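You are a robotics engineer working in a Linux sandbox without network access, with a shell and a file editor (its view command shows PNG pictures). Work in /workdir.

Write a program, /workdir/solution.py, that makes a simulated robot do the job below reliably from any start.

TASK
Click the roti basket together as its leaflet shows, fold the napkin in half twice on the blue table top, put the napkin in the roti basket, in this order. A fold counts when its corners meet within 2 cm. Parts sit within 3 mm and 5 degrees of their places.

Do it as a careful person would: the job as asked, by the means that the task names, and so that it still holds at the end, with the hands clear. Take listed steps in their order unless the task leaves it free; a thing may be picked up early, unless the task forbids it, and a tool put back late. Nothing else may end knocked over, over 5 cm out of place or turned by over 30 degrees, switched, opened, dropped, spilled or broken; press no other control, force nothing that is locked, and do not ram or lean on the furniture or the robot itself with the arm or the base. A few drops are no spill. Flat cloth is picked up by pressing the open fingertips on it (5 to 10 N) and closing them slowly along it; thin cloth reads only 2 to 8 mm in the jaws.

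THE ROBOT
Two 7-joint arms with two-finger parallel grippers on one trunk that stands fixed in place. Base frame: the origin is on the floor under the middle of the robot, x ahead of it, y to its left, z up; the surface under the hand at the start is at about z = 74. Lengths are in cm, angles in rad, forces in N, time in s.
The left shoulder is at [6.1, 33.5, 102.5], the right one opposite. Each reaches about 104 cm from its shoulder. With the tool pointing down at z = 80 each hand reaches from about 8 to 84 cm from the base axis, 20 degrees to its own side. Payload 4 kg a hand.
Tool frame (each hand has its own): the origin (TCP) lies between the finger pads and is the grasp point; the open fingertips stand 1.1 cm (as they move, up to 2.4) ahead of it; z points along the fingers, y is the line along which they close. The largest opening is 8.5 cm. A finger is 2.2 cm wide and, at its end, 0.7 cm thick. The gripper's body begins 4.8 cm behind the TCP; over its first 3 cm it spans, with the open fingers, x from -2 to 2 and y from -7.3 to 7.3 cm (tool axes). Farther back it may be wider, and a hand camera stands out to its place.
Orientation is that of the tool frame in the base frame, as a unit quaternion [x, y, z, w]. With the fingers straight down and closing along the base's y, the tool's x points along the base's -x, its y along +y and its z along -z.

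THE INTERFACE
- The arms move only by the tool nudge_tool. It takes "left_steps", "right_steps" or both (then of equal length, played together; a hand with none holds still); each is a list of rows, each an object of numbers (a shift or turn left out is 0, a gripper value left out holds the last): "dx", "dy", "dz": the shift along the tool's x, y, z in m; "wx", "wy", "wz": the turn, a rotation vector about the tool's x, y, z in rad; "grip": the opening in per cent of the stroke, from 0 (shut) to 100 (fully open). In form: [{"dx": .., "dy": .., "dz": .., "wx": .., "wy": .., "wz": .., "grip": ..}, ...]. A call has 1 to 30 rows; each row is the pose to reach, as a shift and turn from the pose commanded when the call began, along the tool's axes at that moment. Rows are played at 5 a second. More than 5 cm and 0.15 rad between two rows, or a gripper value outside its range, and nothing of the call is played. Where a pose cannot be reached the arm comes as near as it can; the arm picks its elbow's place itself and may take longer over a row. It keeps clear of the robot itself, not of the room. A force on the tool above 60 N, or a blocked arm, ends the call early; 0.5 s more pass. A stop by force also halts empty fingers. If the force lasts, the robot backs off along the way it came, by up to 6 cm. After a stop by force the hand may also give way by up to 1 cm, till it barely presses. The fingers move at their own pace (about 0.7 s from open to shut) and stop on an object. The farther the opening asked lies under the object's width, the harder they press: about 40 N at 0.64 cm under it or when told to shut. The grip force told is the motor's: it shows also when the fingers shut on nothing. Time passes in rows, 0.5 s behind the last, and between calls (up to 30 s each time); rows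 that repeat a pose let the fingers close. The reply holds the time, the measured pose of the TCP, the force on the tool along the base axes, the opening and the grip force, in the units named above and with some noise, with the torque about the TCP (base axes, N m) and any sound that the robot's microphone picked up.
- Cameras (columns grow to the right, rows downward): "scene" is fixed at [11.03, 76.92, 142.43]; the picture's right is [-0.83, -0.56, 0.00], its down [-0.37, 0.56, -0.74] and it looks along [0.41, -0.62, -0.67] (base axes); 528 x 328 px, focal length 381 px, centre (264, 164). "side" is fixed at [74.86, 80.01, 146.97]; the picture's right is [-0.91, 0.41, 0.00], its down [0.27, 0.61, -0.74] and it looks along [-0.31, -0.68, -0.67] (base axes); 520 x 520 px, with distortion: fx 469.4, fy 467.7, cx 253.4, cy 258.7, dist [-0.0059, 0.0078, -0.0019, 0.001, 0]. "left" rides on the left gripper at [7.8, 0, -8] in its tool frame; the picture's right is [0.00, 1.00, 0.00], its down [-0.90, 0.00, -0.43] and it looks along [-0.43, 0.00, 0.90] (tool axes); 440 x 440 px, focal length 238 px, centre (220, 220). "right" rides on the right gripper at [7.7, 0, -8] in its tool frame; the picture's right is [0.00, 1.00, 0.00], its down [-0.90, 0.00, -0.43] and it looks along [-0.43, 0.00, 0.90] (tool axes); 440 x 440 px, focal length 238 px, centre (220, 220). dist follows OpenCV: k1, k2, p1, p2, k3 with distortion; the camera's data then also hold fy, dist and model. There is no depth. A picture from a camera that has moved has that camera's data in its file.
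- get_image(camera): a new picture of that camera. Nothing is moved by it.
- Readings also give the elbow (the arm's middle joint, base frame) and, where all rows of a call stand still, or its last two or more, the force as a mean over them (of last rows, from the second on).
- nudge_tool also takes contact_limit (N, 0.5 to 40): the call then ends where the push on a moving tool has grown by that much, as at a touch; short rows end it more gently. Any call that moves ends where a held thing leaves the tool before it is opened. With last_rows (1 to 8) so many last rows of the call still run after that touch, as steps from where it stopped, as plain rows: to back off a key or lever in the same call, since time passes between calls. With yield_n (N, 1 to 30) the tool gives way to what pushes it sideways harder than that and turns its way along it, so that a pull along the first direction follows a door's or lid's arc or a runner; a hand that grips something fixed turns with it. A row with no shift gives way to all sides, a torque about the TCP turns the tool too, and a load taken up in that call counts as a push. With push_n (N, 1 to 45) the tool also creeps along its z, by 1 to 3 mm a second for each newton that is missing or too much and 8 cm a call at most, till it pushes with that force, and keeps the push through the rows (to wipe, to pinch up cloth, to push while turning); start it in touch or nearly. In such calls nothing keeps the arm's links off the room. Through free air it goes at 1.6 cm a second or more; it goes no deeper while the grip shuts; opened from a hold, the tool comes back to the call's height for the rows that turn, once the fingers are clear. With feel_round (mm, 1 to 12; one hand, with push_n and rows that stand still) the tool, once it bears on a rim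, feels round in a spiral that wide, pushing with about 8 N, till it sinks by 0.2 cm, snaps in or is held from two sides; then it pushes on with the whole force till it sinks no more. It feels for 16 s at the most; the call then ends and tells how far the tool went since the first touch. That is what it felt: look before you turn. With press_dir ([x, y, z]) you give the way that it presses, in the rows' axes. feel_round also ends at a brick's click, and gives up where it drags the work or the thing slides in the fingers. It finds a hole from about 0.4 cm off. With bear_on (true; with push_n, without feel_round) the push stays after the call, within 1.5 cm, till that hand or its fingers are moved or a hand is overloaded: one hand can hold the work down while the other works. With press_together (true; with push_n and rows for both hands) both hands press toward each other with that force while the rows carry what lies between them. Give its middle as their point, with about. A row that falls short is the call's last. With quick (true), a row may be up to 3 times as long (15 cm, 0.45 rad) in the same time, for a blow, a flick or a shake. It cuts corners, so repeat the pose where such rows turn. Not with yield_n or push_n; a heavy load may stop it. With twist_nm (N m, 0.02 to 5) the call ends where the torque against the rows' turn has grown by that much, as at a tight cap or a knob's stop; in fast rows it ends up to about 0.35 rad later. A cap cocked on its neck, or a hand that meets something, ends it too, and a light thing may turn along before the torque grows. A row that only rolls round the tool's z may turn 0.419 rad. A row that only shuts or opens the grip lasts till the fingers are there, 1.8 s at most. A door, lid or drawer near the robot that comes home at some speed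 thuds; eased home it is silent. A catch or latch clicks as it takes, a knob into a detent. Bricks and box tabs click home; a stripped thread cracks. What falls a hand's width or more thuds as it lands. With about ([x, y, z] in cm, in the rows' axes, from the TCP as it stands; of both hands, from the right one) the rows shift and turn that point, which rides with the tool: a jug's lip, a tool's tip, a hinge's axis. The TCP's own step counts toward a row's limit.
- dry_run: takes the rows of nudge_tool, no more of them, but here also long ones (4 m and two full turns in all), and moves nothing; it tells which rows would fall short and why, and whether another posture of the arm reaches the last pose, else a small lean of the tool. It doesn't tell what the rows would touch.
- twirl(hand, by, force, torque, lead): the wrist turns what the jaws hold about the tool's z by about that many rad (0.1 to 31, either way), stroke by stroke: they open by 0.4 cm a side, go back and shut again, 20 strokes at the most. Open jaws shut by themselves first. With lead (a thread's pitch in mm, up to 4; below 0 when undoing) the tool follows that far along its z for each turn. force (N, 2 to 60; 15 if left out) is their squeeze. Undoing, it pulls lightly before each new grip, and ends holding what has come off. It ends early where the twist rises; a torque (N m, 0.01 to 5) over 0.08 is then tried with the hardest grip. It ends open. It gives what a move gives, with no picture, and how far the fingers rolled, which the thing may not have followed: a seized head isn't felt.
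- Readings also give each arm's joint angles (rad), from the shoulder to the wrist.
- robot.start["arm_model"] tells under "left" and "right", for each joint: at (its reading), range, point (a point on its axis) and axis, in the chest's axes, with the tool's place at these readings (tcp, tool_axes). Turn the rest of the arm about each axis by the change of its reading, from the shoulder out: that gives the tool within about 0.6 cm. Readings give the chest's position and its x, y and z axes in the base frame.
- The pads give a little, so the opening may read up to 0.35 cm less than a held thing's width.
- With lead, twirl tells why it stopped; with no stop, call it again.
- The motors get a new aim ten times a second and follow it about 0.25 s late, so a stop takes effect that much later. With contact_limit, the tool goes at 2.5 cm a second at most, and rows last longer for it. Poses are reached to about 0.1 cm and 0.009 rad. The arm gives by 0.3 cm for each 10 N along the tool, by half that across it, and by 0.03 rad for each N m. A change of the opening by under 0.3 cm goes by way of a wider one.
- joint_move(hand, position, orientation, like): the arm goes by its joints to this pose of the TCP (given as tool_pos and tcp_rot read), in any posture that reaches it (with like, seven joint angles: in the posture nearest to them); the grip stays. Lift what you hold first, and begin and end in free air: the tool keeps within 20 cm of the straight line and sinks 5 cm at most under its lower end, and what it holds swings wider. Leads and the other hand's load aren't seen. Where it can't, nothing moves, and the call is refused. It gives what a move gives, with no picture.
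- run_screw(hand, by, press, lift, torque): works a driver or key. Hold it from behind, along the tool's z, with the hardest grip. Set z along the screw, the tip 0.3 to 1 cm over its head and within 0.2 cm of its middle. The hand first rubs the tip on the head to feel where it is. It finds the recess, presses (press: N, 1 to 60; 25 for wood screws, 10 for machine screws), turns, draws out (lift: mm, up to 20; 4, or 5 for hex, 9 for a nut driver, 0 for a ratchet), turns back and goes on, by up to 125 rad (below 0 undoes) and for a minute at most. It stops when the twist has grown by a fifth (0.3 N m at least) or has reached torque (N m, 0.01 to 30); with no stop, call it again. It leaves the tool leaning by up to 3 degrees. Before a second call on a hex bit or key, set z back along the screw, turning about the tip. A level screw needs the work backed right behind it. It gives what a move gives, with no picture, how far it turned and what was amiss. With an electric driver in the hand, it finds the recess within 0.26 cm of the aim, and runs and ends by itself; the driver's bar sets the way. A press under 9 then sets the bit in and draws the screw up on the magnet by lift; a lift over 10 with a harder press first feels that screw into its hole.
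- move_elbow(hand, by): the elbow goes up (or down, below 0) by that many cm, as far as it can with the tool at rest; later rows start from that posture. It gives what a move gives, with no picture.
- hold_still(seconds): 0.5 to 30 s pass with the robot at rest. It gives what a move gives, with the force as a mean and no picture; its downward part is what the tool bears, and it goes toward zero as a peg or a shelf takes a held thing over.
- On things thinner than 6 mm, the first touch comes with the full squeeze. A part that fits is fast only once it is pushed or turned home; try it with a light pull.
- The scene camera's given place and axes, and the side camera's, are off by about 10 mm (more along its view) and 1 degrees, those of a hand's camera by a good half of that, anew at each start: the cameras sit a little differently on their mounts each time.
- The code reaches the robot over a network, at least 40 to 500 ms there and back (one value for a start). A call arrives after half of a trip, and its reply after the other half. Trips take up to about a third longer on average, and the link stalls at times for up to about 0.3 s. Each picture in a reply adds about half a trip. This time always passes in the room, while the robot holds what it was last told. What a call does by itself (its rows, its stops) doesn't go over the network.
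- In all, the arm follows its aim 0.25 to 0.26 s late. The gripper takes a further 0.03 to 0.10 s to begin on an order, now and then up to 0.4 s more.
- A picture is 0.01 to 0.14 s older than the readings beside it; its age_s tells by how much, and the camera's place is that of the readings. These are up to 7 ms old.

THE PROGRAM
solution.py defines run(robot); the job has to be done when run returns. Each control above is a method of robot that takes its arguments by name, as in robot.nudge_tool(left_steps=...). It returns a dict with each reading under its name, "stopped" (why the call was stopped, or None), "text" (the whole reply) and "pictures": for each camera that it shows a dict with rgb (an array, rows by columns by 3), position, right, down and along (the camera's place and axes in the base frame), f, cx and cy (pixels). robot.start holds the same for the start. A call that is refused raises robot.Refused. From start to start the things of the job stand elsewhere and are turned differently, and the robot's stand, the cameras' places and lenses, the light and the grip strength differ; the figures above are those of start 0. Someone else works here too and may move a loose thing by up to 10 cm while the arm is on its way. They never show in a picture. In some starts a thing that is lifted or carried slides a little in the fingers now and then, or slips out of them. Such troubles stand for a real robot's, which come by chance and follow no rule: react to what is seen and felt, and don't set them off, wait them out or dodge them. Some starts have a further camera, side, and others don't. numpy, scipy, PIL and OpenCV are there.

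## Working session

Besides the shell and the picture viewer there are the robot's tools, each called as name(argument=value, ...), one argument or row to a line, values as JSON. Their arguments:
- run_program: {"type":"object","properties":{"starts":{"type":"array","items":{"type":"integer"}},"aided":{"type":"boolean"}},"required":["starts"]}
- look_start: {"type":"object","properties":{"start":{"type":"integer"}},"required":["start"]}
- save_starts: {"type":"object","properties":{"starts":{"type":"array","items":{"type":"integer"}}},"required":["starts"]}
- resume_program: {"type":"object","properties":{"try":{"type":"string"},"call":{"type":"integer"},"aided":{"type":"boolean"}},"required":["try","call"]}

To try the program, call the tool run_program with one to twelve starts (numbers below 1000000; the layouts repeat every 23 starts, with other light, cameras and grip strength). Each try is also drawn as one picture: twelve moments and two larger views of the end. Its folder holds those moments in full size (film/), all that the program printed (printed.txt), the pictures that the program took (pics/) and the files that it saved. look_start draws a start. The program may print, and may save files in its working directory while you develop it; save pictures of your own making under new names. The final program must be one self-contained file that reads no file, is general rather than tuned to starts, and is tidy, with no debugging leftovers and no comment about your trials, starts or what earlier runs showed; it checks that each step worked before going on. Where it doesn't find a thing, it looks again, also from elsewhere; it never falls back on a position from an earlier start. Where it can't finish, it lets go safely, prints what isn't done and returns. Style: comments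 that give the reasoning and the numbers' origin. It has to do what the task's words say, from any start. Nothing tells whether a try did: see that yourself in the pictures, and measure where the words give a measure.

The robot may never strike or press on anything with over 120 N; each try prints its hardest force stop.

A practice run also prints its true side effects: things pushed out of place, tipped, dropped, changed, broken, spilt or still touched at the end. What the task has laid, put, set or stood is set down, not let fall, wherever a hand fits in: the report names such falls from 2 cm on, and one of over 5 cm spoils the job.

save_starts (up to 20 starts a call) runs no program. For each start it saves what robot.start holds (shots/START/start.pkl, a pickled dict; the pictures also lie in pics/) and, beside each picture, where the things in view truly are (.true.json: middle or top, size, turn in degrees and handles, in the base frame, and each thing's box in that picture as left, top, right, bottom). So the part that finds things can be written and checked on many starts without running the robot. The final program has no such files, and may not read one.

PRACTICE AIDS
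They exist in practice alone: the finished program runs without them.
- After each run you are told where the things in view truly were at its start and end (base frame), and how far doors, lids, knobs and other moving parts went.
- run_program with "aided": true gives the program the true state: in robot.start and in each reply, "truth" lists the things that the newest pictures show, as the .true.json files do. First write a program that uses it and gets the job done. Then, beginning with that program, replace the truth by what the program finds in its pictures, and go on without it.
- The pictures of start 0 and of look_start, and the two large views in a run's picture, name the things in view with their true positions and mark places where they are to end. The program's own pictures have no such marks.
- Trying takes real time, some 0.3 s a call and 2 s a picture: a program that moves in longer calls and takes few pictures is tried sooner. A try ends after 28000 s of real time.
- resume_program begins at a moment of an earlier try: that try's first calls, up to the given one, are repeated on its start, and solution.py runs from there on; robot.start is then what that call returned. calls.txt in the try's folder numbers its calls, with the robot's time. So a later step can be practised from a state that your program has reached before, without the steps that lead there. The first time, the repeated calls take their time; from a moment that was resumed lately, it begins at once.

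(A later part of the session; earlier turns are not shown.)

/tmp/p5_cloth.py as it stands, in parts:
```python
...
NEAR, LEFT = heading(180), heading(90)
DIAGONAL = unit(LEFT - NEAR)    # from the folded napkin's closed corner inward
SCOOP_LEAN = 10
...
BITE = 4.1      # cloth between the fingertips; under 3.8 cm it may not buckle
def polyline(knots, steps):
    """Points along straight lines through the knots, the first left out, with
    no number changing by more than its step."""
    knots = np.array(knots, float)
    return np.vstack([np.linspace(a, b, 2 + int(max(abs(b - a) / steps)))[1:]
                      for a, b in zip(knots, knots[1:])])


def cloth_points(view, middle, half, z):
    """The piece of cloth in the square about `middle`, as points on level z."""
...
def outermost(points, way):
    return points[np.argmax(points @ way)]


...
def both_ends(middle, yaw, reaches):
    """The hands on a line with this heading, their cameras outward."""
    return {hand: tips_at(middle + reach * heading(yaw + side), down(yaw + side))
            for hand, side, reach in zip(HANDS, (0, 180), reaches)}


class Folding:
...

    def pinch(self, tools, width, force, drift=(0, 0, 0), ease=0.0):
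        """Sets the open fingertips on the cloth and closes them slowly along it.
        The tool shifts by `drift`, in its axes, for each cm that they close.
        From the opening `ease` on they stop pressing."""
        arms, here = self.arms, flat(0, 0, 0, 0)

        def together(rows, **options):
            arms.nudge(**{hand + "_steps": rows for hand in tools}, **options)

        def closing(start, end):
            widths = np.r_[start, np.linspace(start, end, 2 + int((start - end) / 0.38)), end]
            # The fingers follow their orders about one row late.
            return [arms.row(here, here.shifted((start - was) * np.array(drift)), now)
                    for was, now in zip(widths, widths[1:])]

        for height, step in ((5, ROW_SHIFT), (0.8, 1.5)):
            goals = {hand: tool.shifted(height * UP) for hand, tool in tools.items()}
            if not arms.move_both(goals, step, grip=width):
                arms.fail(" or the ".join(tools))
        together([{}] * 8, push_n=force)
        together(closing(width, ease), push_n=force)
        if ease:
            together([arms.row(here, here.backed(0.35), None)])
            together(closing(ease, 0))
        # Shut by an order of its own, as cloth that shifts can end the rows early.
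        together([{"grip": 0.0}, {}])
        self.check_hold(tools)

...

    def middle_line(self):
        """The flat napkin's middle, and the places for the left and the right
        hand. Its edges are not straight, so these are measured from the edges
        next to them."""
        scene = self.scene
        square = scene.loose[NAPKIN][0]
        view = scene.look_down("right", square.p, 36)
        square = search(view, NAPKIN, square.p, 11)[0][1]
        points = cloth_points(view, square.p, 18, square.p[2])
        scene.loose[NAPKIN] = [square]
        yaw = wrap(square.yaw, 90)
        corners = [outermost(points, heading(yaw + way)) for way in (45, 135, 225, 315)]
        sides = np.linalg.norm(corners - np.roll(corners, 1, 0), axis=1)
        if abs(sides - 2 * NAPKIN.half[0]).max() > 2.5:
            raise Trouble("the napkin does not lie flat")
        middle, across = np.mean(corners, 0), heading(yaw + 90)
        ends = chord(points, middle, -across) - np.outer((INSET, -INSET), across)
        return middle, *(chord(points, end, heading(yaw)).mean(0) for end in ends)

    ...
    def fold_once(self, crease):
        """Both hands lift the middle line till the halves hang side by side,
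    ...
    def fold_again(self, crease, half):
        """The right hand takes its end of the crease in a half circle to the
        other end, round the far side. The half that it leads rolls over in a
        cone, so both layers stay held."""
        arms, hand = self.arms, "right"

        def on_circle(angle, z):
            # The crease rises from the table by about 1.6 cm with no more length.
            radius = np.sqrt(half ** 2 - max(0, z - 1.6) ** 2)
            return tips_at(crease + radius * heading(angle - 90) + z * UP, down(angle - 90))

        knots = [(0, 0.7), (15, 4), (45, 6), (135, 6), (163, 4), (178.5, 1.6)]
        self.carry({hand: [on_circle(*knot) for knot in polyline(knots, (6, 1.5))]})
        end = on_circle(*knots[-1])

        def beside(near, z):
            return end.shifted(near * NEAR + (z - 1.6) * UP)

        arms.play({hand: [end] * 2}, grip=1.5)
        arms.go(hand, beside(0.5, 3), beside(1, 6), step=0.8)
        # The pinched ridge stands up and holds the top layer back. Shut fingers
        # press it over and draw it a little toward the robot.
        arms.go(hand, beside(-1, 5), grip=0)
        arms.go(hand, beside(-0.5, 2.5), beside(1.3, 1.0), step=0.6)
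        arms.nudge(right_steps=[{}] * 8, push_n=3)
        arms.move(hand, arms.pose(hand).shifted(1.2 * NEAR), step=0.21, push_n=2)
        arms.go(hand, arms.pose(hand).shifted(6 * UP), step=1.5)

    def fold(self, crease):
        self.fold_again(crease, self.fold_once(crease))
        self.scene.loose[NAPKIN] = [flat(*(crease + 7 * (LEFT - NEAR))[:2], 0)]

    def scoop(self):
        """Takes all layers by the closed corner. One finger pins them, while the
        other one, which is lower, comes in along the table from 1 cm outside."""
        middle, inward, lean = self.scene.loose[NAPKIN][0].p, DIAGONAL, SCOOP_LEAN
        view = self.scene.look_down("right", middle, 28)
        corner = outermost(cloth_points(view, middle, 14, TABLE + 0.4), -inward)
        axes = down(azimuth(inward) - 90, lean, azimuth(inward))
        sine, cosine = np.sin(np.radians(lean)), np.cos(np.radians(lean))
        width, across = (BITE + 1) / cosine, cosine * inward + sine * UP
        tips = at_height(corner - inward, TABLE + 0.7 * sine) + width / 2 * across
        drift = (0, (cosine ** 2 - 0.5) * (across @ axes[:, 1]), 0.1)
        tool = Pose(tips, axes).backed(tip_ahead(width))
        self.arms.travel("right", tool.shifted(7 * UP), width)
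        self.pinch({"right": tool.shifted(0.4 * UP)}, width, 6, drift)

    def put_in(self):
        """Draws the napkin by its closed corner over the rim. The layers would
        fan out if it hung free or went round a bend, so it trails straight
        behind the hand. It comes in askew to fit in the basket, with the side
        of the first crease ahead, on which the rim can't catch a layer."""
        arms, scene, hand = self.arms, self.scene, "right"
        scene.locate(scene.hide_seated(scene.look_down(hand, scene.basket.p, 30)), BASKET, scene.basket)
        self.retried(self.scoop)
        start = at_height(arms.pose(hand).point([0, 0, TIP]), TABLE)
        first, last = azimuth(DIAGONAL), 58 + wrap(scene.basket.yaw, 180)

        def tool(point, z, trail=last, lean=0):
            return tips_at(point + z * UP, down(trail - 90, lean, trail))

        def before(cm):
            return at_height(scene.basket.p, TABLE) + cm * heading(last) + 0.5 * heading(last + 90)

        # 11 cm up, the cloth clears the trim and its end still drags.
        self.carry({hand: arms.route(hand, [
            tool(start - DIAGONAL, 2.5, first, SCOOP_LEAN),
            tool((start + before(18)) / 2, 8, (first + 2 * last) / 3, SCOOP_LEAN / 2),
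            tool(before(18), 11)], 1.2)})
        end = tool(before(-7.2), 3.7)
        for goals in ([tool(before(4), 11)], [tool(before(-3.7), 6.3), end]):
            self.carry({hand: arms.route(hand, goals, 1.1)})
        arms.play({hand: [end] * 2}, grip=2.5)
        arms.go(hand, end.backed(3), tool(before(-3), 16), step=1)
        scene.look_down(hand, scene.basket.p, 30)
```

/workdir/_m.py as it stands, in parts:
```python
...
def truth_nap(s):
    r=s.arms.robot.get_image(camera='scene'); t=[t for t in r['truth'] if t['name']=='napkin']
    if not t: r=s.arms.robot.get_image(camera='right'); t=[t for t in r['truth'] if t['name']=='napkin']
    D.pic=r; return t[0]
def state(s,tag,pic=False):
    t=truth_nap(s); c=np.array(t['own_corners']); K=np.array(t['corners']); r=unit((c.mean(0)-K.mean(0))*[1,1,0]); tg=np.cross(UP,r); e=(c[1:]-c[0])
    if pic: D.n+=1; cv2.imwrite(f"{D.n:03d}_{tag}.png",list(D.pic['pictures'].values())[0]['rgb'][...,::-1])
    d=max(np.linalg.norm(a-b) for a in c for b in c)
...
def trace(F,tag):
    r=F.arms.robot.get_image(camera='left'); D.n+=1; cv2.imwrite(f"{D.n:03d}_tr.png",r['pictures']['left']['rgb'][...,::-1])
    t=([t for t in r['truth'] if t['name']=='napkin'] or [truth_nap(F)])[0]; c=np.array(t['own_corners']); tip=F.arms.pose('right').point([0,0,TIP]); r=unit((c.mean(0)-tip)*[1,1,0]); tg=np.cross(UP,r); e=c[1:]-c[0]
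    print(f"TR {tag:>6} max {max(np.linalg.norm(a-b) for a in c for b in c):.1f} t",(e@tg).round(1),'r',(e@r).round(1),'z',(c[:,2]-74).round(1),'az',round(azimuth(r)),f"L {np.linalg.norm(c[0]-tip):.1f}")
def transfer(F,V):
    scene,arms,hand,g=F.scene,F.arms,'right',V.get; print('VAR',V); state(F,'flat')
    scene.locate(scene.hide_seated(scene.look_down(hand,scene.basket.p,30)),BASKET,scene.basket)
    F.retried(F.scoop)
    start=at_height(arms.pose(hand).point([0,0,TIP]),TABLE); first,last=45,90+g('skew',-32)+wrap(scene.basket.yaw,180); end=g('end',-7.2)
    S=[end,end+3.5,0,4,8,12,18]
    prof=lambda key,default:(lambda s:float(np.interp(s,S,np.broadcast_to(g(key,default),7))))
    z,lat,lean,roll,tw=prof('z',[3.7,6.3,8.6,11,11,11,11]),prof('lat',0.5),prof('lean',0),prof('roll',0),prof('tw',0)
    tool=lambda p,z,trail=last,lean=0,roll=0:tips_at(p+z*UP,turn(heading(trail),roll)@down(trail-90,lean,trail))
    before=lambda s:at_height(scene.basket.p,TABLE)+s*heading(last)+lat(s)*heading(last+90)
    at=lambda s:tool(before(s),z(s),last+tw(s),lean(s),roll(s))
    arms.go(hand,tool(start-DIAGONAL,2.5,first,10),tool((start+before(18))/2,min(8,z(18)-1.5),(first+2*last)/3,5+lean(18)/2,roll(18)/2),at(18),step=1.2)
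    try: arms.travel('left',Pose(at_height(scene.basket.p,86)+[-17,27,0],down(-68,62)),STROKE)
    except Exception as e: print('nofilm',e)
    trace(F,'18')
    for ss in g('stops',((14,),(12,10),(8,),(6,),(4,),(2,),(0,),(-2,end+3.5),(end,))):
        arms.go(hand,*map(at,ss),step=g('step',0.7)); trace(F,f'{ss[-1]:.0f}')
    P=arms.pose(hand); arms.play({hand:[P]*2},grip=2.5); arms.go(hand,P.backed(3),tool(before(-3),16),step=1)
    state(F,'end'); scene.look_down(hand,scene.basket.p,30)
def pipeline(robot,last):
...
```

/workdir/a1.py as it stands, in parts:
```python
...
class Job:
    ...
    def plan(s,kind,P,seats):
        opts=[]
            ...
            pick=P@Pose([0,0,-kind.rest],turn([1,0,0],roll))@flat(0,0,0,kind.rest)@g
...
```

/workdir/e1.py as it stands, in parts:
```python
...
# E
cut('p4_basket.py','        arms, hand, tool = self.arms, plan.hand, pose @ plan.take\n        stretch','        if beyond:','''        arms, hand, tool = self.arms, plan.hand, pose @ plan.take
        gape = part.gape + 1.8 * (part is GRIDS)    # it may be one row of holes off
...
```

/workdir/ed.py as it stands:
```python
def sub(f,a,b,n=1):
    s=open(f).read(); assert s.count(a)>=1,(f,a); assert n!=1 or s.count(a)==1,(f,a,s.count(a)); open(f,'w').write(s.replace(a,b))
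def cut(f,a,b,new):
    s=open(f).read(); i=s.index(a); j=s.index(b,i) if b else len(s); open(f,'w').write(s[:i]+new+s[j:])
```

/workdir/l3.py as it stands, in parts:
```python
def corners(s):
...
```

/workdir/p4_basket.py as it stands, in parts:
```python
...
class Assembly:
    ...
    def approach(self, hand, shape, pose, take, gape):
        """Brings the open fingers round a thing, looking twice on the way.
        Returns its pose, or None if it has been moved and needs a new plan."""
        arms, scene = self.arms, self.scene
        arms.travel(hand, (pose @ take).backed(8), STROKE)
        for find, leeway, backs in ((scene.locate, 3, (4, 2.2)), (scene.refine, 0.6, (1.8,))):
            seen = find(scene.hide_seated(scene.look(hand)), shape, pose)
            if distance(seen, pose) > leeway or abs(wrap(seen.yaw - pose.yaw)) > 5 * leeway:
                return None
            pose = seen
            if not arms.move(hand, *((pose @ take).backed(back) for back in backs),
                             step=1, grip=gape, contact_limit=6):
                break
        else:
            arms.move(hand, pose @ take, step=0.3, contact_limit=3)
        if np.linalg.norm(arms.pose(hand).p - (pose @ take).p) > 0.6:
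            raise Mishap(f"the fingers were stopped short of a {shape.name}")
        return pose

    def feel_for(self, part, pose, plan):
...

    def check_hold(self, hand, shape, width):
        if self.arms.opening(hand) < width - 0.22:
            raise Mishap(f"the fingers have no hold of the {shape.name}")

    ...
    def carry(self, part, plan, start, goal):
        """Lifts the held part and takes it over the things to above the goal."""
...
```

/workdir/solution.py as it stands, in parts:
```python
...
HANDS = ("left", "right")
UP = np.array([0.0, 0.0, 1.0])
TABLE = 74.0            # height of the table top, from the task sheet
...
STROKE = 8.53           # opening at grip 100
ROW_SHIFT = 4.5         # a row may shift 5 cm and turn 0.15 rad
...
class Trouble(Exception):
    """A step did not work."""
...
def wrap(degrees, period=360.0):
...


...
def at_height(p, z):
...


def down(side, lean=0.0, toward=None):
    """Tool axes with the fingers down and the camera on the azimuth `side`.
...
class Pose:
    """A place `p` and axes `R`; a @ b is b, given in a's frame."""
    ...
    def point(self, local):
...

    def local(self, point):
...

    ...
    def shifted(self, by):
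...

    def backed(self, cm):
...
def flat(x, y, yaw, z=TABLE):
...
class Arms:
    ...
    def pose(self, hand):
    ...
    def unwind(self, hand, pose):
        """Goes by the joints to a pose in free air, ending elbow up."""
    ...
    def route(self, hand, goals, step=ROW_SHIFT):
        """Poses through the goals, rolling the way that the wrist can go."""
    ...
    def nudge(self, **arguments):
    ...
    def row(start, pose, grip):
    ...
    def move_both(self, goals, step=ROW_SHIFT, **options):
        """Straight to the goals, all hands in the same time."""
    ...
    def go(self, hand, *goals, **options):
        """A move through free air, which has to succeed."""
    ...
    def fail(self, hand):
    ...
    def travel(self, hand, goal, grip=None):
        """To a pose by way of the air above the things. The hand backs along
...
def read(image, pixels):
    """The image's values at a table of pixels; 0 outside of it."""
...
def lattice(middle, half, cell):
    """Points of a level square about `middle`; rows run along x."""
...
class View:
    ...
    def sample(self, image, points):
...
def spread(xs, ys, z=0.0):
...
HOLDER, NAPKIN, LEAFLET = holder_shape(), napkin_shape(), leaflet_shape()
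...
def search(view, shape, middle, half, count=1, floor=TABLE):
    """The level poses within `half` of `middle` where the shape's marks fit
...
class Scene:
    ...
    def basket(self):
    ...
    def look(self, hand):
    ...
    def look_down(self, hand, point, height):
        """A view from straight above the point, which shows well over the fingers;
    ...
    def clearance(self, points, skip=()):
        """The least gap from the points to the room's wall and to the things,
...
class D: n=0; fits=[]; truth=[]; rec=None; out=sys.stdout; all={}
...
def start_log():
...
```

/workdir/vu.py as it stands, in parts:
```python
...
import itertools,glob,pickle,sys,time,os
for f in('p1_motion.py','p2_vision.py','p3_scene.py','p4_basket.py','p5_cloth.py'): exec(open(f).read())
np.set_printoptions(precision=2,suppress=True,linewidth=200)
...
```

```bash
cd /workdir; mkdir -p bak3; cp p?_*.py bak3/; cat > e2.py <<'EOF'
from ed import *
sub('p4_basket.py','''                             step=1, grip=gape, contact_limit=6):
                break
''','''                             step=1, grip=gape, contact_limit=6):
                if arms.reply["stopped"]:
                    break
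                # The arm has drifted into a posture that doesn't get there.
                arms.go(hand, arms.pose(hand).backed(5))
                arms.unwind(hand, (pose @ take).backed(13))
                return None
''')
sub('p4_basket.py','''        Returns its pose, or None if it has been moved and needs a new plan."""''',
'''        Returns its pose, or None if it takes a new plan, as for a moved thing."""''')
f='p5_cloth.py'
cut(f,'    def pinch(self','    def check_hold','''    def together(self, hands, rows, **options):
        self.arms.nudge(**{hand + "_steps": rows for hand in hands}, **options)

    def press(self, tools, width, force):
        """Sets the open fingertips on the cloth."""
        for height, step in ((5, ROW_SHIFT), (0.8, 1.5)):
            goals = {hand: tool.shifted(height * UP) for hand, tool in tools.items()}
            if not self.arms.move_both(goals, step, grip=width):
                self.arms.fail(" or the ".join(tools))
        self.together(tools, [{}] * 8, push_n=force)

    def pinch(self, tools, width, force, drift=(0, 0, 0), ease=0.0):
        """Presses on the cloth and closes the fingers slowly along it. The tool
        shifts by `drift`, in its axes, for each cm that they close. From the
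        opening `ease` on they stop pressing."""
        arms, here = self.arms, flat(0, 0, 0, 0)

        def closing(start, end):
            widths = np.r_[start, np.linspace(start, end, 2 + int((start - end) / 0.38)), end]
            # The fingers follow their orders about one row late.
            return [arms.row(here, here.shifted((start - was) * np.array(drift)), now)
                    for was, now in zip(widths, widths[1:])]

        self.press(tools, width, force)
        self.together(tools, closing(width, ease), push_n=force)
        if ease:
            self.together(tools, [arms.row(here, here.backed(0.35), None)])
            self.together(tools, closing(ease, 0))
        # Shut by an order of its own, as cloth that shifts can end the rows early.
        self.together(tools, [{"grip": 0.0}, {}])
        self.check_hold(tools)

''')
cut(f,'    def middle_line','        yaw = wrap(square.yaw, 90)','''    def find_flat(self):
        """A view of the flat napkin, and its pose."""
        scene = self.scene
        middle = scene.loose[NAPKIN][0].p
        view = scene.look_down("right", middle, 36)
        scene.loose[NAPKIN] = [search(view, NAPKIN, middle, 11)[0][1]]
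        return view, scene.loose[NAPKIN][0]

    def slide_nearer(self, square):
        """Draws the flat napkin 5 cm toward the robot under the fingertips."""
        arms, near_half = self.arms, square.p + 9 * NEAR
        for hand in HANDS[::-1]:
            arms.travel(hand, both_ends(near_half + 9 * UP, 90, (9, 9))[hand], BITE)
        self.press(both_ends(near_half, 90, (9, 9)), BITE, 4)
        arms.move_both({hand: arms.pose(hand).shifted(5 * NEAR) for hand in HANDS}, 0.5, push_n=4)
        arms.move_both({hand: arms.pose(hand).shifted(6 * UP) for hand in HANDS}, 1.5)
        self.scene.loose[NAPKIN] = [square.shifted(5 * NEAR)]

    def middle_line(self):
        """The flat napkin's middle, and the places for the left and the right
        hand. Its edges are not straight, so these are measured from the edges
        next to them."""
        scene = self.scene
        view, square = self.find_flat()
        # An edge that rides up on the leaflet is seen in the wrong place.
        others = [shape for shape in scene.loose if shape is not LEAFLET]
        if scene.clearance(square.point(NAPKIN.box), others) < 0.8:
            self.slide_nearer(square)
            view, square = self.find_flat()
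        points = cloth_points(view, square.p, 18, square.p[2])
''')
cut(f,'        knots = [(0, 0.7)','        def beside','''        def left_edge():
            """How far the cloth reaches to the left, near its free corners."""
            points = crease + spread(np.arange(7.5, 9.6, 0.1), np.arange(12, 17.5, 0.05), 0.15)
            view = self.scene.look(hand)
            return 12 + 5.5 * (1 - view.sample(view.colour["blue"], points).mean())

        knots = [(0, 0.7), (15, 4), (45, 6), (135, 6), (163, 4)]
        self.carry({hand: [on_circle(*knot) for knot in polyline(knots, (6, 1.5))]})
        lower = left_edge()
        # The inner layer runs ahead of the hand, by 1 to 2 cm. So the hand
        # goes on only till that layer shows beyond the edge of the lower half.
        for angle in np.arange(174.5, 179.6, 1):
            end = on_circle(angle, 1.6)
            self.carry({hand: arms.route(hand, [end], 1.2)})
            print("EDGE", angle, round(left_edge() - lower, 2), round(lower, 2))  #DEV
            if left_edge() > lower + 0.15:
                break

''')
cut(f,'    def fold(self','    def scoop','''    def find_folded(self):
        middle = self.scene.loose[NAPKIN][0].p
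        return cloth_points(self.scene.look_down("right", middle, 28), middle, 14, TABLE + 0.4)

    def fold(self, crease):
        self.fold_again(crease, self.fold_once(crease))
        self.scene.loose[NAPKIN] = [flat(*(crease + 7 * (LEFT - NEAR))[:2], 0)]
        sides = cv2.minAreaRect(self.find_folded()[:, :2].astype(np.float32))[1]
        print("SIDES", sides)  #DEV
        # With its corners on each other it measures 16 cm each way.
        if abs(np.array(sides) - 16).max() > 2.5:
            raise Trouble("the napkin's corners do not meet")

''')
sub(f,'''        middle, inward, lean = self.scene.loose[NAPKIN][0].p, DIAGONAL, SCOOP_LEAN
        view = self.scene.look_down("right", middle, 28)
        corner = outermost(cloth_points(view, middle, 14, TABLE + 0.4), -inward)
''','''        inward, lean = DIAGONAL, SCOOP_LEAN
        corner = outermost(self.find_folded(), -inward)
''')
sub(f,'''        scene.look_down(hand, scene.basket.p, 30)
''','''        self.check_inside()

    def check_inside(self):
        """The napkin's orange checks, some 50 cm2, have to show inside the rim
        and nowhere round it."""
        scene = self.scene
        view = scene.look_down("right", scene.basket.p, 30)
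        points = lattice(at_height(scene.basket.p, TABLE + 2), 20, 0.2)
        checks = (view.sample(view.colour["tan"], points) > 0.5).astype(np.uint8)
        area = 0.04 * cv2.morphologyEx(checks, cv2.MORPH_OPEN, np.ones((3, 3)))
        off = abs(scene.basket.local(points)[..., :2]).max(-1)
        print("INSIDE", area[off < 10].sum(), area[(12 < off) & (off < 18)].sum())  #DEV
        if area[off < 10].sum() < 20 or area[(12 < off) & (off < 18)].sum() > 3:
            raise Trouble("the napkin does not lie inside the basket")
''')
sub('tr.py',"state(F,'end'); scene.look_down(hand,scene.basket.p,30)","state(F,'end'); F.check_inside()")
sub('tr.py',"""    try: arms.travel('left',Pose(at_height(scene.basket.p,86)+[-17,27,0],down(-68,62)),STROKE)
    except Exception as e: print('nofilm',e)
""","")
sub('tr.py',"camera='left'","camera='scene'")
EOF
python e2.py; cat > l7.py <<'EOF'
VARS=[dict(n='E',lean=[-15,-25,-35,-35,-35,-35,-35]),
      dict(n='G',lean=[-15,-30,-50,-50,-50,-50,-50]),
      dict(n='H',lean=[-15,-25,-35,-35,-35,-35,-35],z=[3.7,6.3,8,9,9,9,9])]
STARTS=[1+23*k for k in (24,25,26)]+[16+23*k for k in (24,25,26)]+list(range(620,626))
def run(robot):
    start_log(); pipeline(robot,lambda F:transfer(F,VARS[STARTS.index(D.start)%len(VARS)]))
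EOF
cat lab.py tr.py l7.py > _m.py; sh build.sh _m.py; python -c "
exec(open('solution.py').read()); print(STARTS,[s%23 for s in STARTS])"; cat > S2 <<'EOF'
#!/bin/sh
r=$1; shift; [ -z "$1" ] && set -- $(ls -d runs/${r}_start* | sed 's/.*start//' | sort -n)
for s in "$@"; do f=runs/${r}_start$s/log.txt; echo "# $s L$((s%23)) $(grep -h '^VAR' $f | cut -c11-13) $(grep -h '^NAP pinch' $f | head -1 | sed 's/.*top/top/; s/\(d \[[ 0-9.]\{11\}\).*op/\1] op/') $(grep -h '^EDGE' $f | awk '{printf "%s:%s ",$2,$3}') $(grep -h '^SIDES\|^INSIDE' $f | sed 's/\(\.[0-9]\)[0-9]*/\1/g' | tr '\n' ' ')"
grep -h '^FAIL' $f | cut -c1-150; grep -h '^ST' $f | sed 's/ z \[.*//; s/  */ /g; s/ST //' | tr '\n' '|'; grep -h '^TR' $f | sed 's/ r \[.*//; s/max [0-9.]* t//; s/[][]//g' | awk '{printf " %s:%s",$2,$4}'; echo; done
EOF
chmod +x S2; ./S2 053 504
```

```text
2233 solution.py
[553, 576, 599, 568, 591, 614, 620, 621, 622, 623, 624, 625] [1, 1, 1, 16, 16, 16, 22, 0, 1, 2, 3, 4]
# 504 L21 'A' top 75.6 d [26.72 27.32] op [0.2, 0.19]  
flat max 1.3 t [-0.8 -0.1 0.5] r [-0.6 -0.4 -0.7]|end max 0.8 t [-0. 0.5 0.6] r [-0.6 -0.5 -0.5]| 18:-0.3 14:-0.2 10:-0.3 8:-0.1 6:0.2 4:0.1 2:0.6 0:0.6 -4:0.7 -7:0.4
```

run_program(
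  starts=[553,576,599,568,591,614,620,621,622,623,624,625],
  aided=true,
)

```text
start 553: the program ran to its end; ended at 492 s after 273 calls; force stops 0; side effects: none; picture: runs/054_start553/film.png
truly, at the start (base frame, cm): roti basket middle [55.7, -45.5, 76.2], turned -86.0 degrees; steam grid middle [56.5, 8.5, 74.8], turned -94.0 degrees; steam grid middle [48.8, 29.5, 74.8], turned -136.0 degrees; basket handle middle [68.0, 23.8, 77.2], turned -90.0 degrees; rim trim middle [38.9, -45.9, 74.6], turned -111.0 degrees; basket handle middle [68.0, 16.8, 77.2], turned -90.0 degrees; rim trim middle [77.6, -49.4, 74.6], turned 145.0 degrees; napkin middle [63.9, -13.4, 74.1], its own corners [[47.5, 1.4, 74.1], [49.2, -28.7, 74.1], [78.6, -27.5, 75.8], [77.8, 2.4, 74.2]], 100% lying open; blue table top top [70.0, -16.7, 74.0], turned -90.0 degrees; roti basket top [55.7, -45.5, 75.2], turned -86.0 degrees
truly, at the end (base frame, cm): roti basket middle [57.8, -45.2, 76.2], turned -140.0 degrees; steam grid middle [53.9, -48.5, 75.2], turned -140.0 degrees; steam grid middle [61.5, -41.9, 75.2], turned -140.0 degrees; basket handle middle [49.4, -52.2, 80.0], turned -140.0 degrees; rim trim middle [64.3, -53.0, 78.3], turned -140.0 degrees; basket handle middle [66.1, -38.2, 80.0], turned -140.0 degrees; rim trim middle [51.3, -37.5, 78.3], turned 40.0 degrees; napkin middle [54.6, -27.6, 75.0], its own corners [[51.2, -20.6, 74.1], [51.8, -20.7, 74.4], [51.5, -20.7, 74.3], [51.2, -21.3, 74.2]], 18% lying open; blue table top top [70.0, -16.7, 74.0], turned -90.0 degrees; roti basket top [57.8, -45.2, 75.2], turned -140.0 degrees

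start 576: the program ran to its end; ended at 542 s after 287 calls; force stops 0; side effects: none; picture: runs/054_start576/film.png
truly, at the start (base frame, cm): roti basket middle [55.7, -45.5, 76.2], turned -86.0 degrees; steam grid middle [56.5, 8.5, 74.8], turned -94.0 degrees; steam grid middle [48.8, 29.5, 74.8], turned -136.0 degrees; basket handle middle [68.0, 23.8, 77.2], turned -90.0 degrees; rim trim middle [38.9, -45.9, 74.6], turned -111.0 degrees; basket handle middle [68.0, 16.8, 77.2], turned -90.0 degrees; rim trim middle [77.6, -49.4, 74.6], turned 145.0 degrees; napkin middle [63.9, -13.4, 74.1], its own corners [[47.5, 1.4, 74.1], [49.2, -28.7, 74.1], [78.6, -27.5, 75.8], [77.8, 2.4, 74.2]], 100% lying open; blue table top top [70.0, -16.7, 74.0], turned -90.0 degrees; roti basket top [55.7, -45.5, 75.2], turned -86.0 degrees
truly, at the end (base frame, cm): roti basket middle [57.8, -45.3, 76.2], turned -140.0 degrees; steam grid middle [53.9, -48.6, 75.2], turned -139.0 degrees; steam grid middle [61.6, -41.8, 75.2], turned -140.0 degrees; basket handle middle [49.5, -52.3, 80.0], turned -140.0 degrees; rim trim middle [51.2, -37.6, 78.3], turned -140.0 degrees; basket handle middle [66.1, -38.3, 80.0], turned -140.0 degrees; rim trim middle [64.3, -53.1, 78.3], turned 40.0 degrees; napkin middle [55.5, -28.6, 75.9], its own corners [[50.9, -21.4, 74.1], [52.0, -21.4, 74.4], [51.5, -21.4, 74.2], [51.0, -22.1, 74.2]], 19% lying open; blue table top top [70.0, -16.7, 74.0], turned -90.0 degrees; roti basket top [57.8, -45.3, 75.2], turned -140.0 degrees

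start 599: the program ran to its end; ended at 587 s after 265 calls; force stops 0; side effects: none; picture: runs/054_start599/film.png
truly, at the start (base frame, cm): roti basket middle [55.6, -45.5, 76.2], turned -86.0 degrees; steam grid middle [56.5, 8.4, 74.8], turned -94.0 degrees; steam grid middle [48.8, 29.5, 74.8], turned -136.0 degrees; basket handle middle [68.0, 23.7, 77.2], turned -90.0 degrees; rim trim middle [38.9, -45.9, 74.6], turned -112.0 degrees; basket handle middle [68.0, 16.8, 77.2], turned -90.0 degrees; rim trim middle [77.5, -49.4, 74.6], turned 145.0 degrees; napkin middle [63.9, -13.4, 74.1], its own corners [[47.5, 1.4, 74.1], [49.1, -28.7, 74.1], [78.6, -27.5, 75.8], [77.8, 2.4, 74.2]], 100% lying open; blue table top top [70.0, -16.7, 74.0], turned -90.0 degrees; roti basket top [55.6, -45.5, 75.2], turned -86.0 degrees
truly, at the end (base frame, cm): roti basket middle [57.8, -45.4, 76.2], turned -139.0 degrees; steam grid middle [54.0, -48.7, 75.2], turned -139.0 degrees; steam grid middle [61.6, -41.9, 75.2], turned -139.0 degrees; basket handle middle [49.5, -52.5, 80.0], turned -139.0 degrees; rim trim middle [64.4, -53.1, 78.3], turned -139.0 degrees; basket handle middle [66.1, -38.3, 80.0], turned -139.0 degrees; rim trim middle [51.2, -37.7, 78.3], turned 41.0 degrees; napkin middle [54.7, -26.2, 74.8], its own corners [[50.6, -17.9, 74.1], [51.7, -17.8, 74.4], [51.2, -17.8, 74.2], [50.6, -18.5, 74.2]], 22% lying open; blue table top top [70.0, -16.7, 74.0], turned -90.0 degrees; roti basket top [57.8, -45.4, 75.2], turned -139.0 degrees

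start 568: the program ran to its end; ended at 523 s after 281 calls; force stops 0; side effects: none; picture: runs/054_start568/film.png
truly, at the start (base frame, cm): roti basket middle [56.0, -35.2, 76.2], turned -90.0 degrees; steam grid middle [49.5, 22.1, 74.8], turned -84.0 degrees; steam grid middle [51.3, 41.0, 74.8], turned -135.0 degrees; basket handle middle [68.0, 33.8, 77.2], turned -90.0 degrees; rim trim middle [42.8, -43.3, 74.6], turned 87.0 degrees; basket handle middle [68.0, 26.8, 77.2], turned -90.0 degrees; rim trim middle [85.1, -36.2, 74.6], turned -23.0 degrees; napkin middle [54.3, -2.8, 74.0], its own corners [[40.0, 14.2, 74.1], [37.5, -15.9, 74.1], [67.6, -19.1, 74.2], [70.2, 11.0, 74.1]], 100% lying open; blue table top top [70.0, -6.7, 74.0], turned -90.0 degrees; roti basket top [56.0, -35.2, 75.2], turned -90.0 degrees; roti basket leaflet middle [86.7, -6.4, 87.3], turned -84.0 degrees
truly, at the end (base frame, cm): roti basket middle [55.5, -35.7, 76.2], turned -140.0 degrees; steam grid middle [59.4, -32.4, 75.2], turned -140.0 degrees; steam grid middle [51.6, -39.0, 75.2], turned -140.0 degrees; basket handle middle [47.1, -42.6, 80.0], turned -140.0 degrees; rim trim middle [49.0, -27.9, 78.3], turned 40.0 degrees; basket handle middle [63.8, -28.7, 80.0], turned -140.0 degrees; rim trim middle [61.9, -43.5, 78.3], turned -140.0 degrees; napkin middle [53.5, -18.5, 75.6], its own corners [[50.8, -9.4, 74.1], [52.1, -9.9, 74.4], [51.4, -9.7, 74.2], [50.8, -10.1, 74.2]], 20% lying open; blue table top top [70.0, -6.7, 74.0], turned -90.0 degrees; roti basket top [55.5, -35.7, 75.2], turned -140.0 degrees

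start 591: the program ran to its end; ended at 619 s after 273 calls; force stops 0; side effects: none; picture: runs/054_start591/film.png
truly, at the start (base frame, cm): roti basket middle [56.0, -35.3, 76.2], turned -90.0 degrees; steam grid middle [49.5, 22.1, 74.8], turned -84.0 degrees; steam grid middle [51.3, 40.9, 74.8], turned -135.0 degrees; basket handle middle [68.0, 33.7, 77.2], turned -90.0 degrees; rim trim middle [42.8, -43.4, 74.6], turned 87.0 degrees; basket handle middle [68.0, 26.8, 77.2], turned -90.0 degrees; rim trim middle [85.1, -36.3, 74.6], turned -23.0 degrees; napkin middle [54.3, -2.8, 74.0], its own corners [[40.0, 14.2, 74.1], [37.4, -15.9, 74.1], [67.6, -19.1, 74.2], [70.2, 11.0, 74.1]], 100% lying open; blue table top top [70.0, -6.7, 74.0], turned -90.0 degrees; roti basket top [56.0, -35.3, 75.2], turned -90.0 degrees
truly, at the end (base frame, cm): roti basket middle [55.9, -35.1, 76.2], turned -140.0 degrees; steam grid middle [59.7, -31.7, 75.2], turned -139.0 degrees; steam grid middle [52.0, -38.4, 75.2], turned -140.0 degrees; basket handle middle [64.2, -28.1, 80.0], turned -140.0 degrees; rim trim middle [49.3, -27.4, 78.3], turned 40.0 degrees; basket handle middle [47.5, -42.1, 80.0], turned 40.0 degrees; rim trim middle [62.4, -42.9, 78.3], turned -140.0 degrees; napkin middle [52.6, -18.0, 75.2], its own corners [[48.3, -11.9, 74.1], [49.6, -11.6, 74.4], [49.1, -11.5, 74.2], [48.2, -12.7, 74.2]], 17% lying open; blue table top top [70.0, -6.7, 74.0], turned -90.0 degrees; roti basket top [55.9, -35.1, 75.2], turned -140.0 degrees

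start 614: the program ran to its end; ended at 666 s after 325 calls; force stops 0; side effects: none; picture: runs/054_start614/film.png
truly, at the start (base frame, cm): roti basket middle [56.0, -35.2, 76.2], turned -90.0 degrees; steam grid middle [49.5, 22.1, 74.8], turned -84.0 degrees; steam grid middle [51.3, 41.0, 74.8], turned -135.0 degrees; basket handle middle [68.0, 33.8, 77.2], turned -90.0 degrees; rim trim middle [42.8, -43.3, 74.6], turned 87.0 degrees; basket handle middle [68.0, 26.8, 77.2], turned -90.0 degrees; rim trim middle [85.1, -36.2, 74.6], turned -23.0 degrees; napkin middle [54.3, -2.8, 74.0], its own corners [[40.0, 14.2, 74.1], [37.5, -15.9, 74.1], [67.6, -19.1, 74.2], [70.2, 11.0, 74.1]], 100% lying open; blue table top top [70.0, -6.7, 74.0], turned -90.0 degrees; roti basket top [56.0, -35.2, 75.2], turned -90.0 degrees
truly, at the end (base frame, cm): roti basket middle [55.4, -35.1, 76.2], turned -141.0 degrees; steam grid middle [59.3, -31.7, 75.2], turned -140.0 degrees; steam grid middle [51.5, -38.3, 75.2], turned -140.0 degrees; basket handle middle [63.8, -28.2, 80.0], turned -141.0 degrees; rim trim middle [49.0, -27.3, 78.3], turned 39.0 degrees; basket handle middle [47.0, -42.0, 80.0], turned 39.0 degrees; rim trim middle [61.9, -42.9, 78.3], turned -141.0 degrees; napkin middle [51.8, -15.3, 74.8], its own corners [[47.3, -7.7, 74.1], [48.1, -7.3, 74.4], [47.3, -7.6, 74.3], [47.4, -8.4, 74.2]], 22% lying open; blue table top top [70.0, -6.7, 74.0], turned -90.0 degrees; roti basket top [55.4, -35.1, 75.2], turned -141.0 degrees

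start 620: the program ran to its end; ended at 575 s after 277 calls; force stops 0; side effects: none; picture: runs/054_start620/film.png
truly, at the start (base frame, cm): roti basket middle [57.2, -36.3, 76.2], turned -94.0 degrees; steam grid middle [51.9, 24.3, 74.8], turned 79.0 degrees; steam grid middle [48.4, 40.1, 74.8], turned 75.0 degrees; basket handle middle [68.0, 33.8, 77.2], turned -90.0 degrees; rim trim middle [40.9, -34.6, 74.6], turned -104.0 degrees; basket handle middle [68.0, 26.8, 77.2], turned -90.0 degrees; rim trim middle [83.6, -35.7, 74.6], turned 53.0 degrees; napkin middle [57.6, -2.8, 74.0], its own corners [[41.2, 12.2, 74.1], [42.6, -18.0, 74.1], [73.0, -17.3, 74.2], [71.6, 13.0, 74.1]], 100% lying open; blue table top top [70.0, -6.7, 74.0], turned -90.0 degrees; roti basket top [57.2, -36.3, 75.2], turned -94.0 degrees
truly, at the end (base frame, cm): roti basket middle [55.2, -34.8, 76.2], turned -140.0 degrees; steam grid middle [51.4, -38.1, 75.2], turned 40.0 degrees; steam grid middle [59.0, -31.5, 75.2], turned 40.0 degrees; basket handle middle [46.8, -41.8, 80.0], turned -140.0 degrees; rim trim middle [48.7, -27.0, 78.3], turned -140.0 degrees; basket handle middle [63.6, -27.8, 80.0], turned -140.0 degrees; rim trim middle [61.7, -42.6, 78.3], turned 40.0 degrees; napkin middle [52.0, -16.1, 75.0], its own corners [[48.0, -9.3, 74.1], [49.0, -9.3, 74.4], [48.5, -9.2, 74.2], [47.9, -10.1, 74.2]], 19% lying open; blue table top top [70.0, -6.7, 74.0], turned -90.0 degrees; roti basket top [55.2, -34.8, 75.2], turned -140.0 degrees

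start 621: the program ran to its end; ended at 515 s after 263 calls; force stops 0; side effects: none; picture: runs/054_start621/film.png
truly, at the start (base frame, cm): roti basket middle [57.6, -37.9, 76.2], turned -93.0 degrees; steam grid middle [49.2, 22.5, 74.8], turned 91.0 degrees; steam grid middle [48.7, 42.1, 74.8], turned 159.0 degrees; basket handle middle [68.0, 33.8, 77.2], turned -90.0 degrees; rim trim middle [43.7, -29.8, 74.6], turned -89.0 degrees; basket handle middle [68.0, 26.8, 77.2], turned -90.0 degrees; rim trim middle [74.8, -32.1, 74.6], turned -77.0 degrees; napkin middle [57.6, -2.8, 74.0], its own corners [[41.2, 12.2, 74.1], [42.6, -18.0, 74.1], [73.0, -17.3, 74.2], [71.6, 13.0, 74.1]], 100% lying open; blue table top top [70.0, -6.7, 74.0], turned -90.0 degrees; roti basket top [57.6, -37.9, 75.2], turned -93.0 degrees; roti basket leaflet middle [86.2, 4.4, 87.3], turned -90.0 degrees
truly, at the end (base frame, cm): roti basket middle [56.1, -34.9, 76.2], turned -140.0 degrees; steam grid middle [60.0, -31.6, 75.2], turned 40.0 degrees; steam grid middle [52.3, -38.1, 75.2], turned 40.0 degrees; basket handle middle [47.7, -41.8, 80.0], turned -140.0 degrees; rim trim middle [49.6, -27.1, 78.3], turned -140.0 degrees; basket handle middle [64.5, -27.9, 80.0], turned -140.0 degrees; rim trim middle [62.6, -42.7, 78.3], turned -140.0 degrees; napkin middle [53.7, -17.3, 75.1], its own corners [[50.4, -10.6, 74.1], [51.4, -10.6, 74.4], [51.0, -10.7, 74.2], [50.5, -11.2, 74.2]], 16% lying open; blue table top top [70.0, -6.7, 74.0], turned -90.0 degrees; roti basket top [56.1, -34.9, 75.2], turned -140.0 degrees

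start 622: the program ran to its end; ended at 664 s after 290 calls; force stops 0; side effects: none; picture: runs/054_start622/film.png
truly, at the start (base frame, cm): roti basket middle [55.7, -45.5, 76.2], turned -86.0 degrees; steam grid middle [56.5, 8.5, 74.8], turned -94.0 degrees; steam grid middle [48.8, 29.5, 74.8], turned -136.0 degrees; basket handle middle [68.0, 23.8, 77.2], turned -90.0 degrees; rim trim middle [38.9, -45.9, 74.6], turned -111.0 degrees; basket handle middle [68.0, 16.8, 77.2], turned -90.0 degrees; rim trim middle [77.6, -49.4, 74.6], turned 145.0 degrees; napkin middle [63.9, -13.4, 74.1], its own corners [[47.5, 1.4, 74.1], [49.2, -28.7, 74.1], [78.6, -27.5, 75.8], [77.8, 2.4, 74.2]], 100% lying open; blue table top top [70.0, -16.7, 74.0], turned -90.0 degrees; roti basket top [55.7, -45.5, 75.2], turned -86.0 degrees
truly, at the end (base frame, cm): roti basket middle [57.9, -45.3, 76.2], turned -140.0 degrees; steam grid middle [54.1, -48.6, 75.2], turned -139.0 degrees; steam grid middle [61.8, -41.9, 75.2], turned -139.0 degrees; basket handle middle [49.6, -52.4, 80.0], turned -140.0 degrees; rim trim middle [51.4, -37.6, 78.3], turned -140.0 degrees; basket handle middle [66.2, -38.3, 80.0], turned -140.0 degrees; rim trim middle [64.5, -53.1, 78.3], turned 40.0 degrees; napkin middle [53.7, -25.6, 74.7], its own corners [[49.2, -17.6, 74.1], [49.7, -17.9, 74.4], [49.2, -18.0, 74.2], [49.0, -18.5, 74.2]], 22% lying open; blue table top top [70.0, -16.7, 74.0], turned -90.0 degrees; roti basket top [57.9, -45.3, 75.2], turned -140.0 degrees

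start 623: the program ran to its end; ended at 513 s after 276 calls; force stops 0; side effects: none; picture: runs/054_start623/film.png
truly, at the start (base frame, cm): roti basket middle [55.9, -33.5, 76.2], turned 85.0 degrees; steam grid middle [48.7, 18.9, 74.8], turned -91.0 degrees; steam grid middle [49.5, 39.0, 74.8], turned 68.0 degrees; basket handle middle [68.0, 33.8, 77.2], turned -90.0 degrees; rim trim middle [40.6, -25.5, 74.6], turned -97.0 degrees; basket handle middle [68.0, 26.8, 77.2], turned -90.0 degrees; rim trim middle [85.8, -35.1, 74.6], turned -177.0 degrees; napkin middle [56.3, 2.1, 74.1], its own corners [[39.9, 16.9, 74.9], [41.4, -13.2, 74.1], [71.7, -12.3, 74.2], [70.2, 17.9, 74.1]], 100% lying open; blue table top top [70.0, -6.7, 74.0], turned -90.0 degrees; roti basket top [55.9, -33.5, 75.2], turned 85.0 degrees; roti basket leaflet middle [85.8, -2.8, 87.3], turned -86.0 degrees
truly, at the end (base frame, cm): roti basket middle [53.4, -29.5, 76.2], turned 40.0 degrees; steam grid middle [57.3, -26.0, 75.2], turned -140.0 degrees; steam grid middle [49.5, -32.8, 75.2], turned -140.0 degrees; basket handle middle [45.1, -36.4, 80.0], turned -140.0 degrees; rim trim middle [46.9, -21.7, 78.3], turned -140.0 degrees; basket handle middle [61.8, -22.5, 80.0], turned -140.0 degrees; rim trim middle [59.9, -37.3, 78.3], turned -140.0 degrees; napkin middle [50.5, -11.0, 75.1], its own corners [[47.4, -4.5, 74.1], [48.3, -4.5, 74.4], [47.9, -4.6, 74.2], [47.5, -5.1, 74.2]], 18% lying open; blue table top top [70.0, -6.7, 74.0], turned -90.0 degrees; roti basket top [53.4, -29.5, 75.2], turned 40.0 degrees

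start 624: the program ran to its end; ended at 666 s after 350 calls; force stops 0; side effects: none; picture: runs/054_start624/film.png
truly, at the start (base frame, cm): roti basket middle [63.3, -31.2, 76.2], turned -106.0 degrees; steam grid middle [55.1, 31.1, 74.8], turned 95.0 degrees; steam grid middle [50.7, 53.9, 74.8], turned 153.0 degrees; basket handle middle [73.0, 43.7, 77.2], turned -90.0 degrees; rim trim middle [45.1, -14.4, 74.6], turned -97.0 degrees; basket handle middle [73.0, 36.8, 77.2], turned -90.0 degrees; rim trim middle [82.1, -18.1, 74.6], turned -76.0 degrees; napkin middle [62.6, 7.2, 74.0], its own corners [[46.3, 22.2, 74.1], [47.6, -8.1, 74.1], [78.0, -7.3, 74.2], [76.6, 22.9, 74.1]], 100% lying open; blue table top top [75.0, 3.3, 74.0], turned -90.0 degrees; roti basket top [63.3, -31.2, 75.2], turned -106.0 degrees
truly, at the end (base frame, cm): roti basket middle [58.1, -32.0, 76.2], turned -140.0 degrees; steam grid middle [54.2, -35.3, 75.2], turned 40.0 degrees; steam grid middle [61.8, -28.6, 75.2], turned 40.0 degrees; basket handle middle [66.4, -25.0, 80.0], turned -140.0 degrees; rim trim middle [64.6, -39.8, 78.3], turned -140.0 degrees; basket handle middle [49.7, -39.0, 80.0], turned 40.0 degrees; rim trim middle [51.5, -24.2, 78.3], turned 40.0 degrees; napkin middle [54.6, -14.6, 75.1], its own corners [[50.5, -8.9, 74.1], [51.3, -8.8, 74.4], [50.8, -8.9, 74.2], [50.5, -9.7, 74.2]], 16% lying open; blue table top top [75.0, 3.3, 74.0], turned -90.0 degrees

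start 625: the program ran to its end; ended at 591 s after 257 calls; force stops 0; side effects: none; picture: runs/054_start625/film.png
truly, at the start (base frame, cm): roti basket middle [50.1, -39.2, 76.2], turned -90.0 degrees; steam grid middle [46.1, 17.3, 74.8], turned -70.0 degrees; steam grid middle [45.3, 33.2, 74.8], turned 94.0 degrees; basket handle middle [63.0, 28.8, 77.2], turned -90.0 degrees; rim trim middle [36.3, -37.0, 74.6], turned 87.0 degrees; basket handle middle [63.0, 21.8, 77.2], turned -90.0 degrees; rim trim middle [66.6, -32.6, 74.6], turned -74.0 degrees; napkin middle [52.6, -7.8, 74.0], its own corners [[36.3, 7.2, 74.1], [37.6, -23.0, 74.1], [68.0, -22.3, 74.2], [66.6, 8.0, 74.1]], 100% lying open; blue table top top [65.0, -11.7, 74.0], turned -90.0 degrees; roti basket top [50.1, -39.2, 75.2], turned -90.0 degrees; roti basket leaflet middle [86.1, -6.9, 87.3], turned -94.0 degrees
truly, at the end (base frame, cm): roti basket middle [54.8, -39.7, 76.2], turned -140.0 degrees; steam grid middle [50.8, -43.0, 75.2], turned -140.0 degrees; steam grid middle [58.7, -36.4, 75.2], turned 40.0 degrees; basket handle middle [46.5, -46.7, 80.0], turned 40.0 degrees; rim trim middle [61.4, -47.5, 78.3], turned 40.0 degrees; basket handle middle [63.2, -32.7, 80.0], turned -140.0 degrees; rim trim middle [48.3, -32.0, 78.3], turned -140.0 degrees; napkin middle [50.9, -20.3, 74.8], its own corners [[46.8, -12.1, 74.1], [47.7, -12.0, 74.4], [46.7, -12.4, 74.3], [46.7, -12.8, 74.2]], 22% lying open; blue table top top [65.0, -11.7, 74.0], turned -90.0 degrees; roti basket top [54.8, -39.7, 75.2], turned -140.0 degrees
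```

```bash
cd /workdir; N=6 ./F 054 | grep -v 'felt\|fallen3' | tr '\n' ' '; echo; ./S2 054
```

```text
# 553 FAIL 'left' # 568 FAIL 'left' # 576 it slipped out of the fingers FAIL 'left' # 591 FAIL 'left' # 599 FAIL 'left' # 614 it slipped out of the fingers it slipped out of the fingers # 620 FAIL 'left' # 621 FAIL 'left' # 622 a grid is not where it was FAIL 'left' # 623 a trim is not where it was FAIL 'left' # 624 it slipped out of the fingers it slipped out of the fingers == lying left t 409 cost 0.55 at [72.6 24.8 74.7] -142 cam 38 lean 15 direct False # 625 FAIL 'left' 
# 553 L1 'E' top 75.6 d [26.72 26.83] op [0.21, 0.21] 174.5:0.03 175.5:0.01 176.5:0.04 177.5:0.11 178.5:0.3  SIDES (16.0, 15.4) 
FAIL 'left'
flat max 1.1 t [-0.7 -0.2 0.3] r [-0.3 -0.1 -0.7]|
# 568 L16 'E' top 75.6 d [26.76 26.75] op [0.2, 0.19] 174.5:0.05 175.5:0.07 176.5:0.05 177.5:0.15  SIDES (16.0, 15.3) 
FAIL 'left'
flat max 1.4 t [-1. -0.3 0.3] r [-0.3 -0.2 -0.7]|
# 576 L1 'G' top 75.6 d [26.62 27.02] op [0.16, 0.16] 174.5:0.06 175.5:0.14 176.5:0.23  SIDES (16.2, 15.7) 
FAIL 'left'
flat max 1.7 t [-1.3 -0.6 0.3] r [-0.2 0.1 -0.7]|
# 591 L16 'G' top 75.6 d [26.62 27.02] op [0.15, 0.15] 174.5:0.19  SIDES (16.2, 15.7) 
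FAIL 'left'
flat max 2.2 t [-1.5 -0.7 0.6] r [-0.2 0.1 -0.7]|
# 599 L1 'H' top 75.6 d [26.71 26.92] op [0.19, 0.16] 174.5:0.13 175.5:0.15 176.5:0.28  SIDES (16.2, 15.6) 
FAIL 'left'
flat max 1.4 t [-1.2 -0.4 0.2] r [-0.2 0.1 -0.7]|
# 614 L16 'H' top 75.6 d [26.73 26.83] op [0.15, 0.16] 174.5:0.75  SIDES (16.1, 15.7) 
FAIL 'left'
flat max 1.4 t [-1.1 -0.1 0.2] r [-0. 0.4 -0.6]|
# 620 L22 'E' top 75.6 d [26.4  27.1 ] op [0.23, 0.21] 174.5:0.02 175.5:0.05 176.5:0.07 177.5:0.27  SIDES (16.3, 15.5) 
FAIL 'left'
flat max 1.6 t [-1. -0.4 0.5] r [-0.2 0.1 -0.6]|
# 621 L0 'G' top 75.6 d [26.9  26.91] op [0.17, 0.22] 174.5:0.05 175.5:0.03 176.5:0.14 177.5:0.32  SIDES (16.1, 15.4) 
FAIL 'left'
flat max 1.4 t [-1. -0.2 0.3] r [-0.3 -0.1 -0.7]|
# 622 L1 'H' top 75.6 d [26.82 26.62] op [0.16, 0.17] 174.5:0.02 175.5:0.01 176.5:0.01 177.5:0.02 178.5:0.16  SIDES (16.0, 15.2) 
FAIL 'left'
flat max 1.1 t [-0.5 0.2 0.6] r [-0.7 -0.5 -0.8]|
# 623 L2 'E' top 75.6 d [26.61 26.91] op [0.22, 0.19] 174.5:-0.0 175.5:-0.01 176.5:0.09 177.5:0.23  SIDES (16.0, 15.4) 
FAIL 'left'
flat max 1.2 t [-0.9 -0.3 0.2] r [-0.2 -0. -0.6]|
# 624 L3 'G' top 75.6 d [26.41 26.91] op [0.19, 0.22] 174.5:0.04 175.5:0.03 176.5:0.12 177.5:0.19  SIDES (16.1, 15.0) 
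FAIL 'left'
flat max 1.4 t [-0.9 -0.2 0.4] r [-0.5 -0.2 -0.7]|
# 625 L4 'H' top 75.6 d [26.62 27.32] op [0.21, 0.19] 174.5:0.09 175.5:0.17 176.5:0.41  SIDES (16.0, 15.4) 
FAIL 'left'
flat max 1.2 t [-0.8 0.3 0.3] r [-0.5 -0.3 -0.7]|
```

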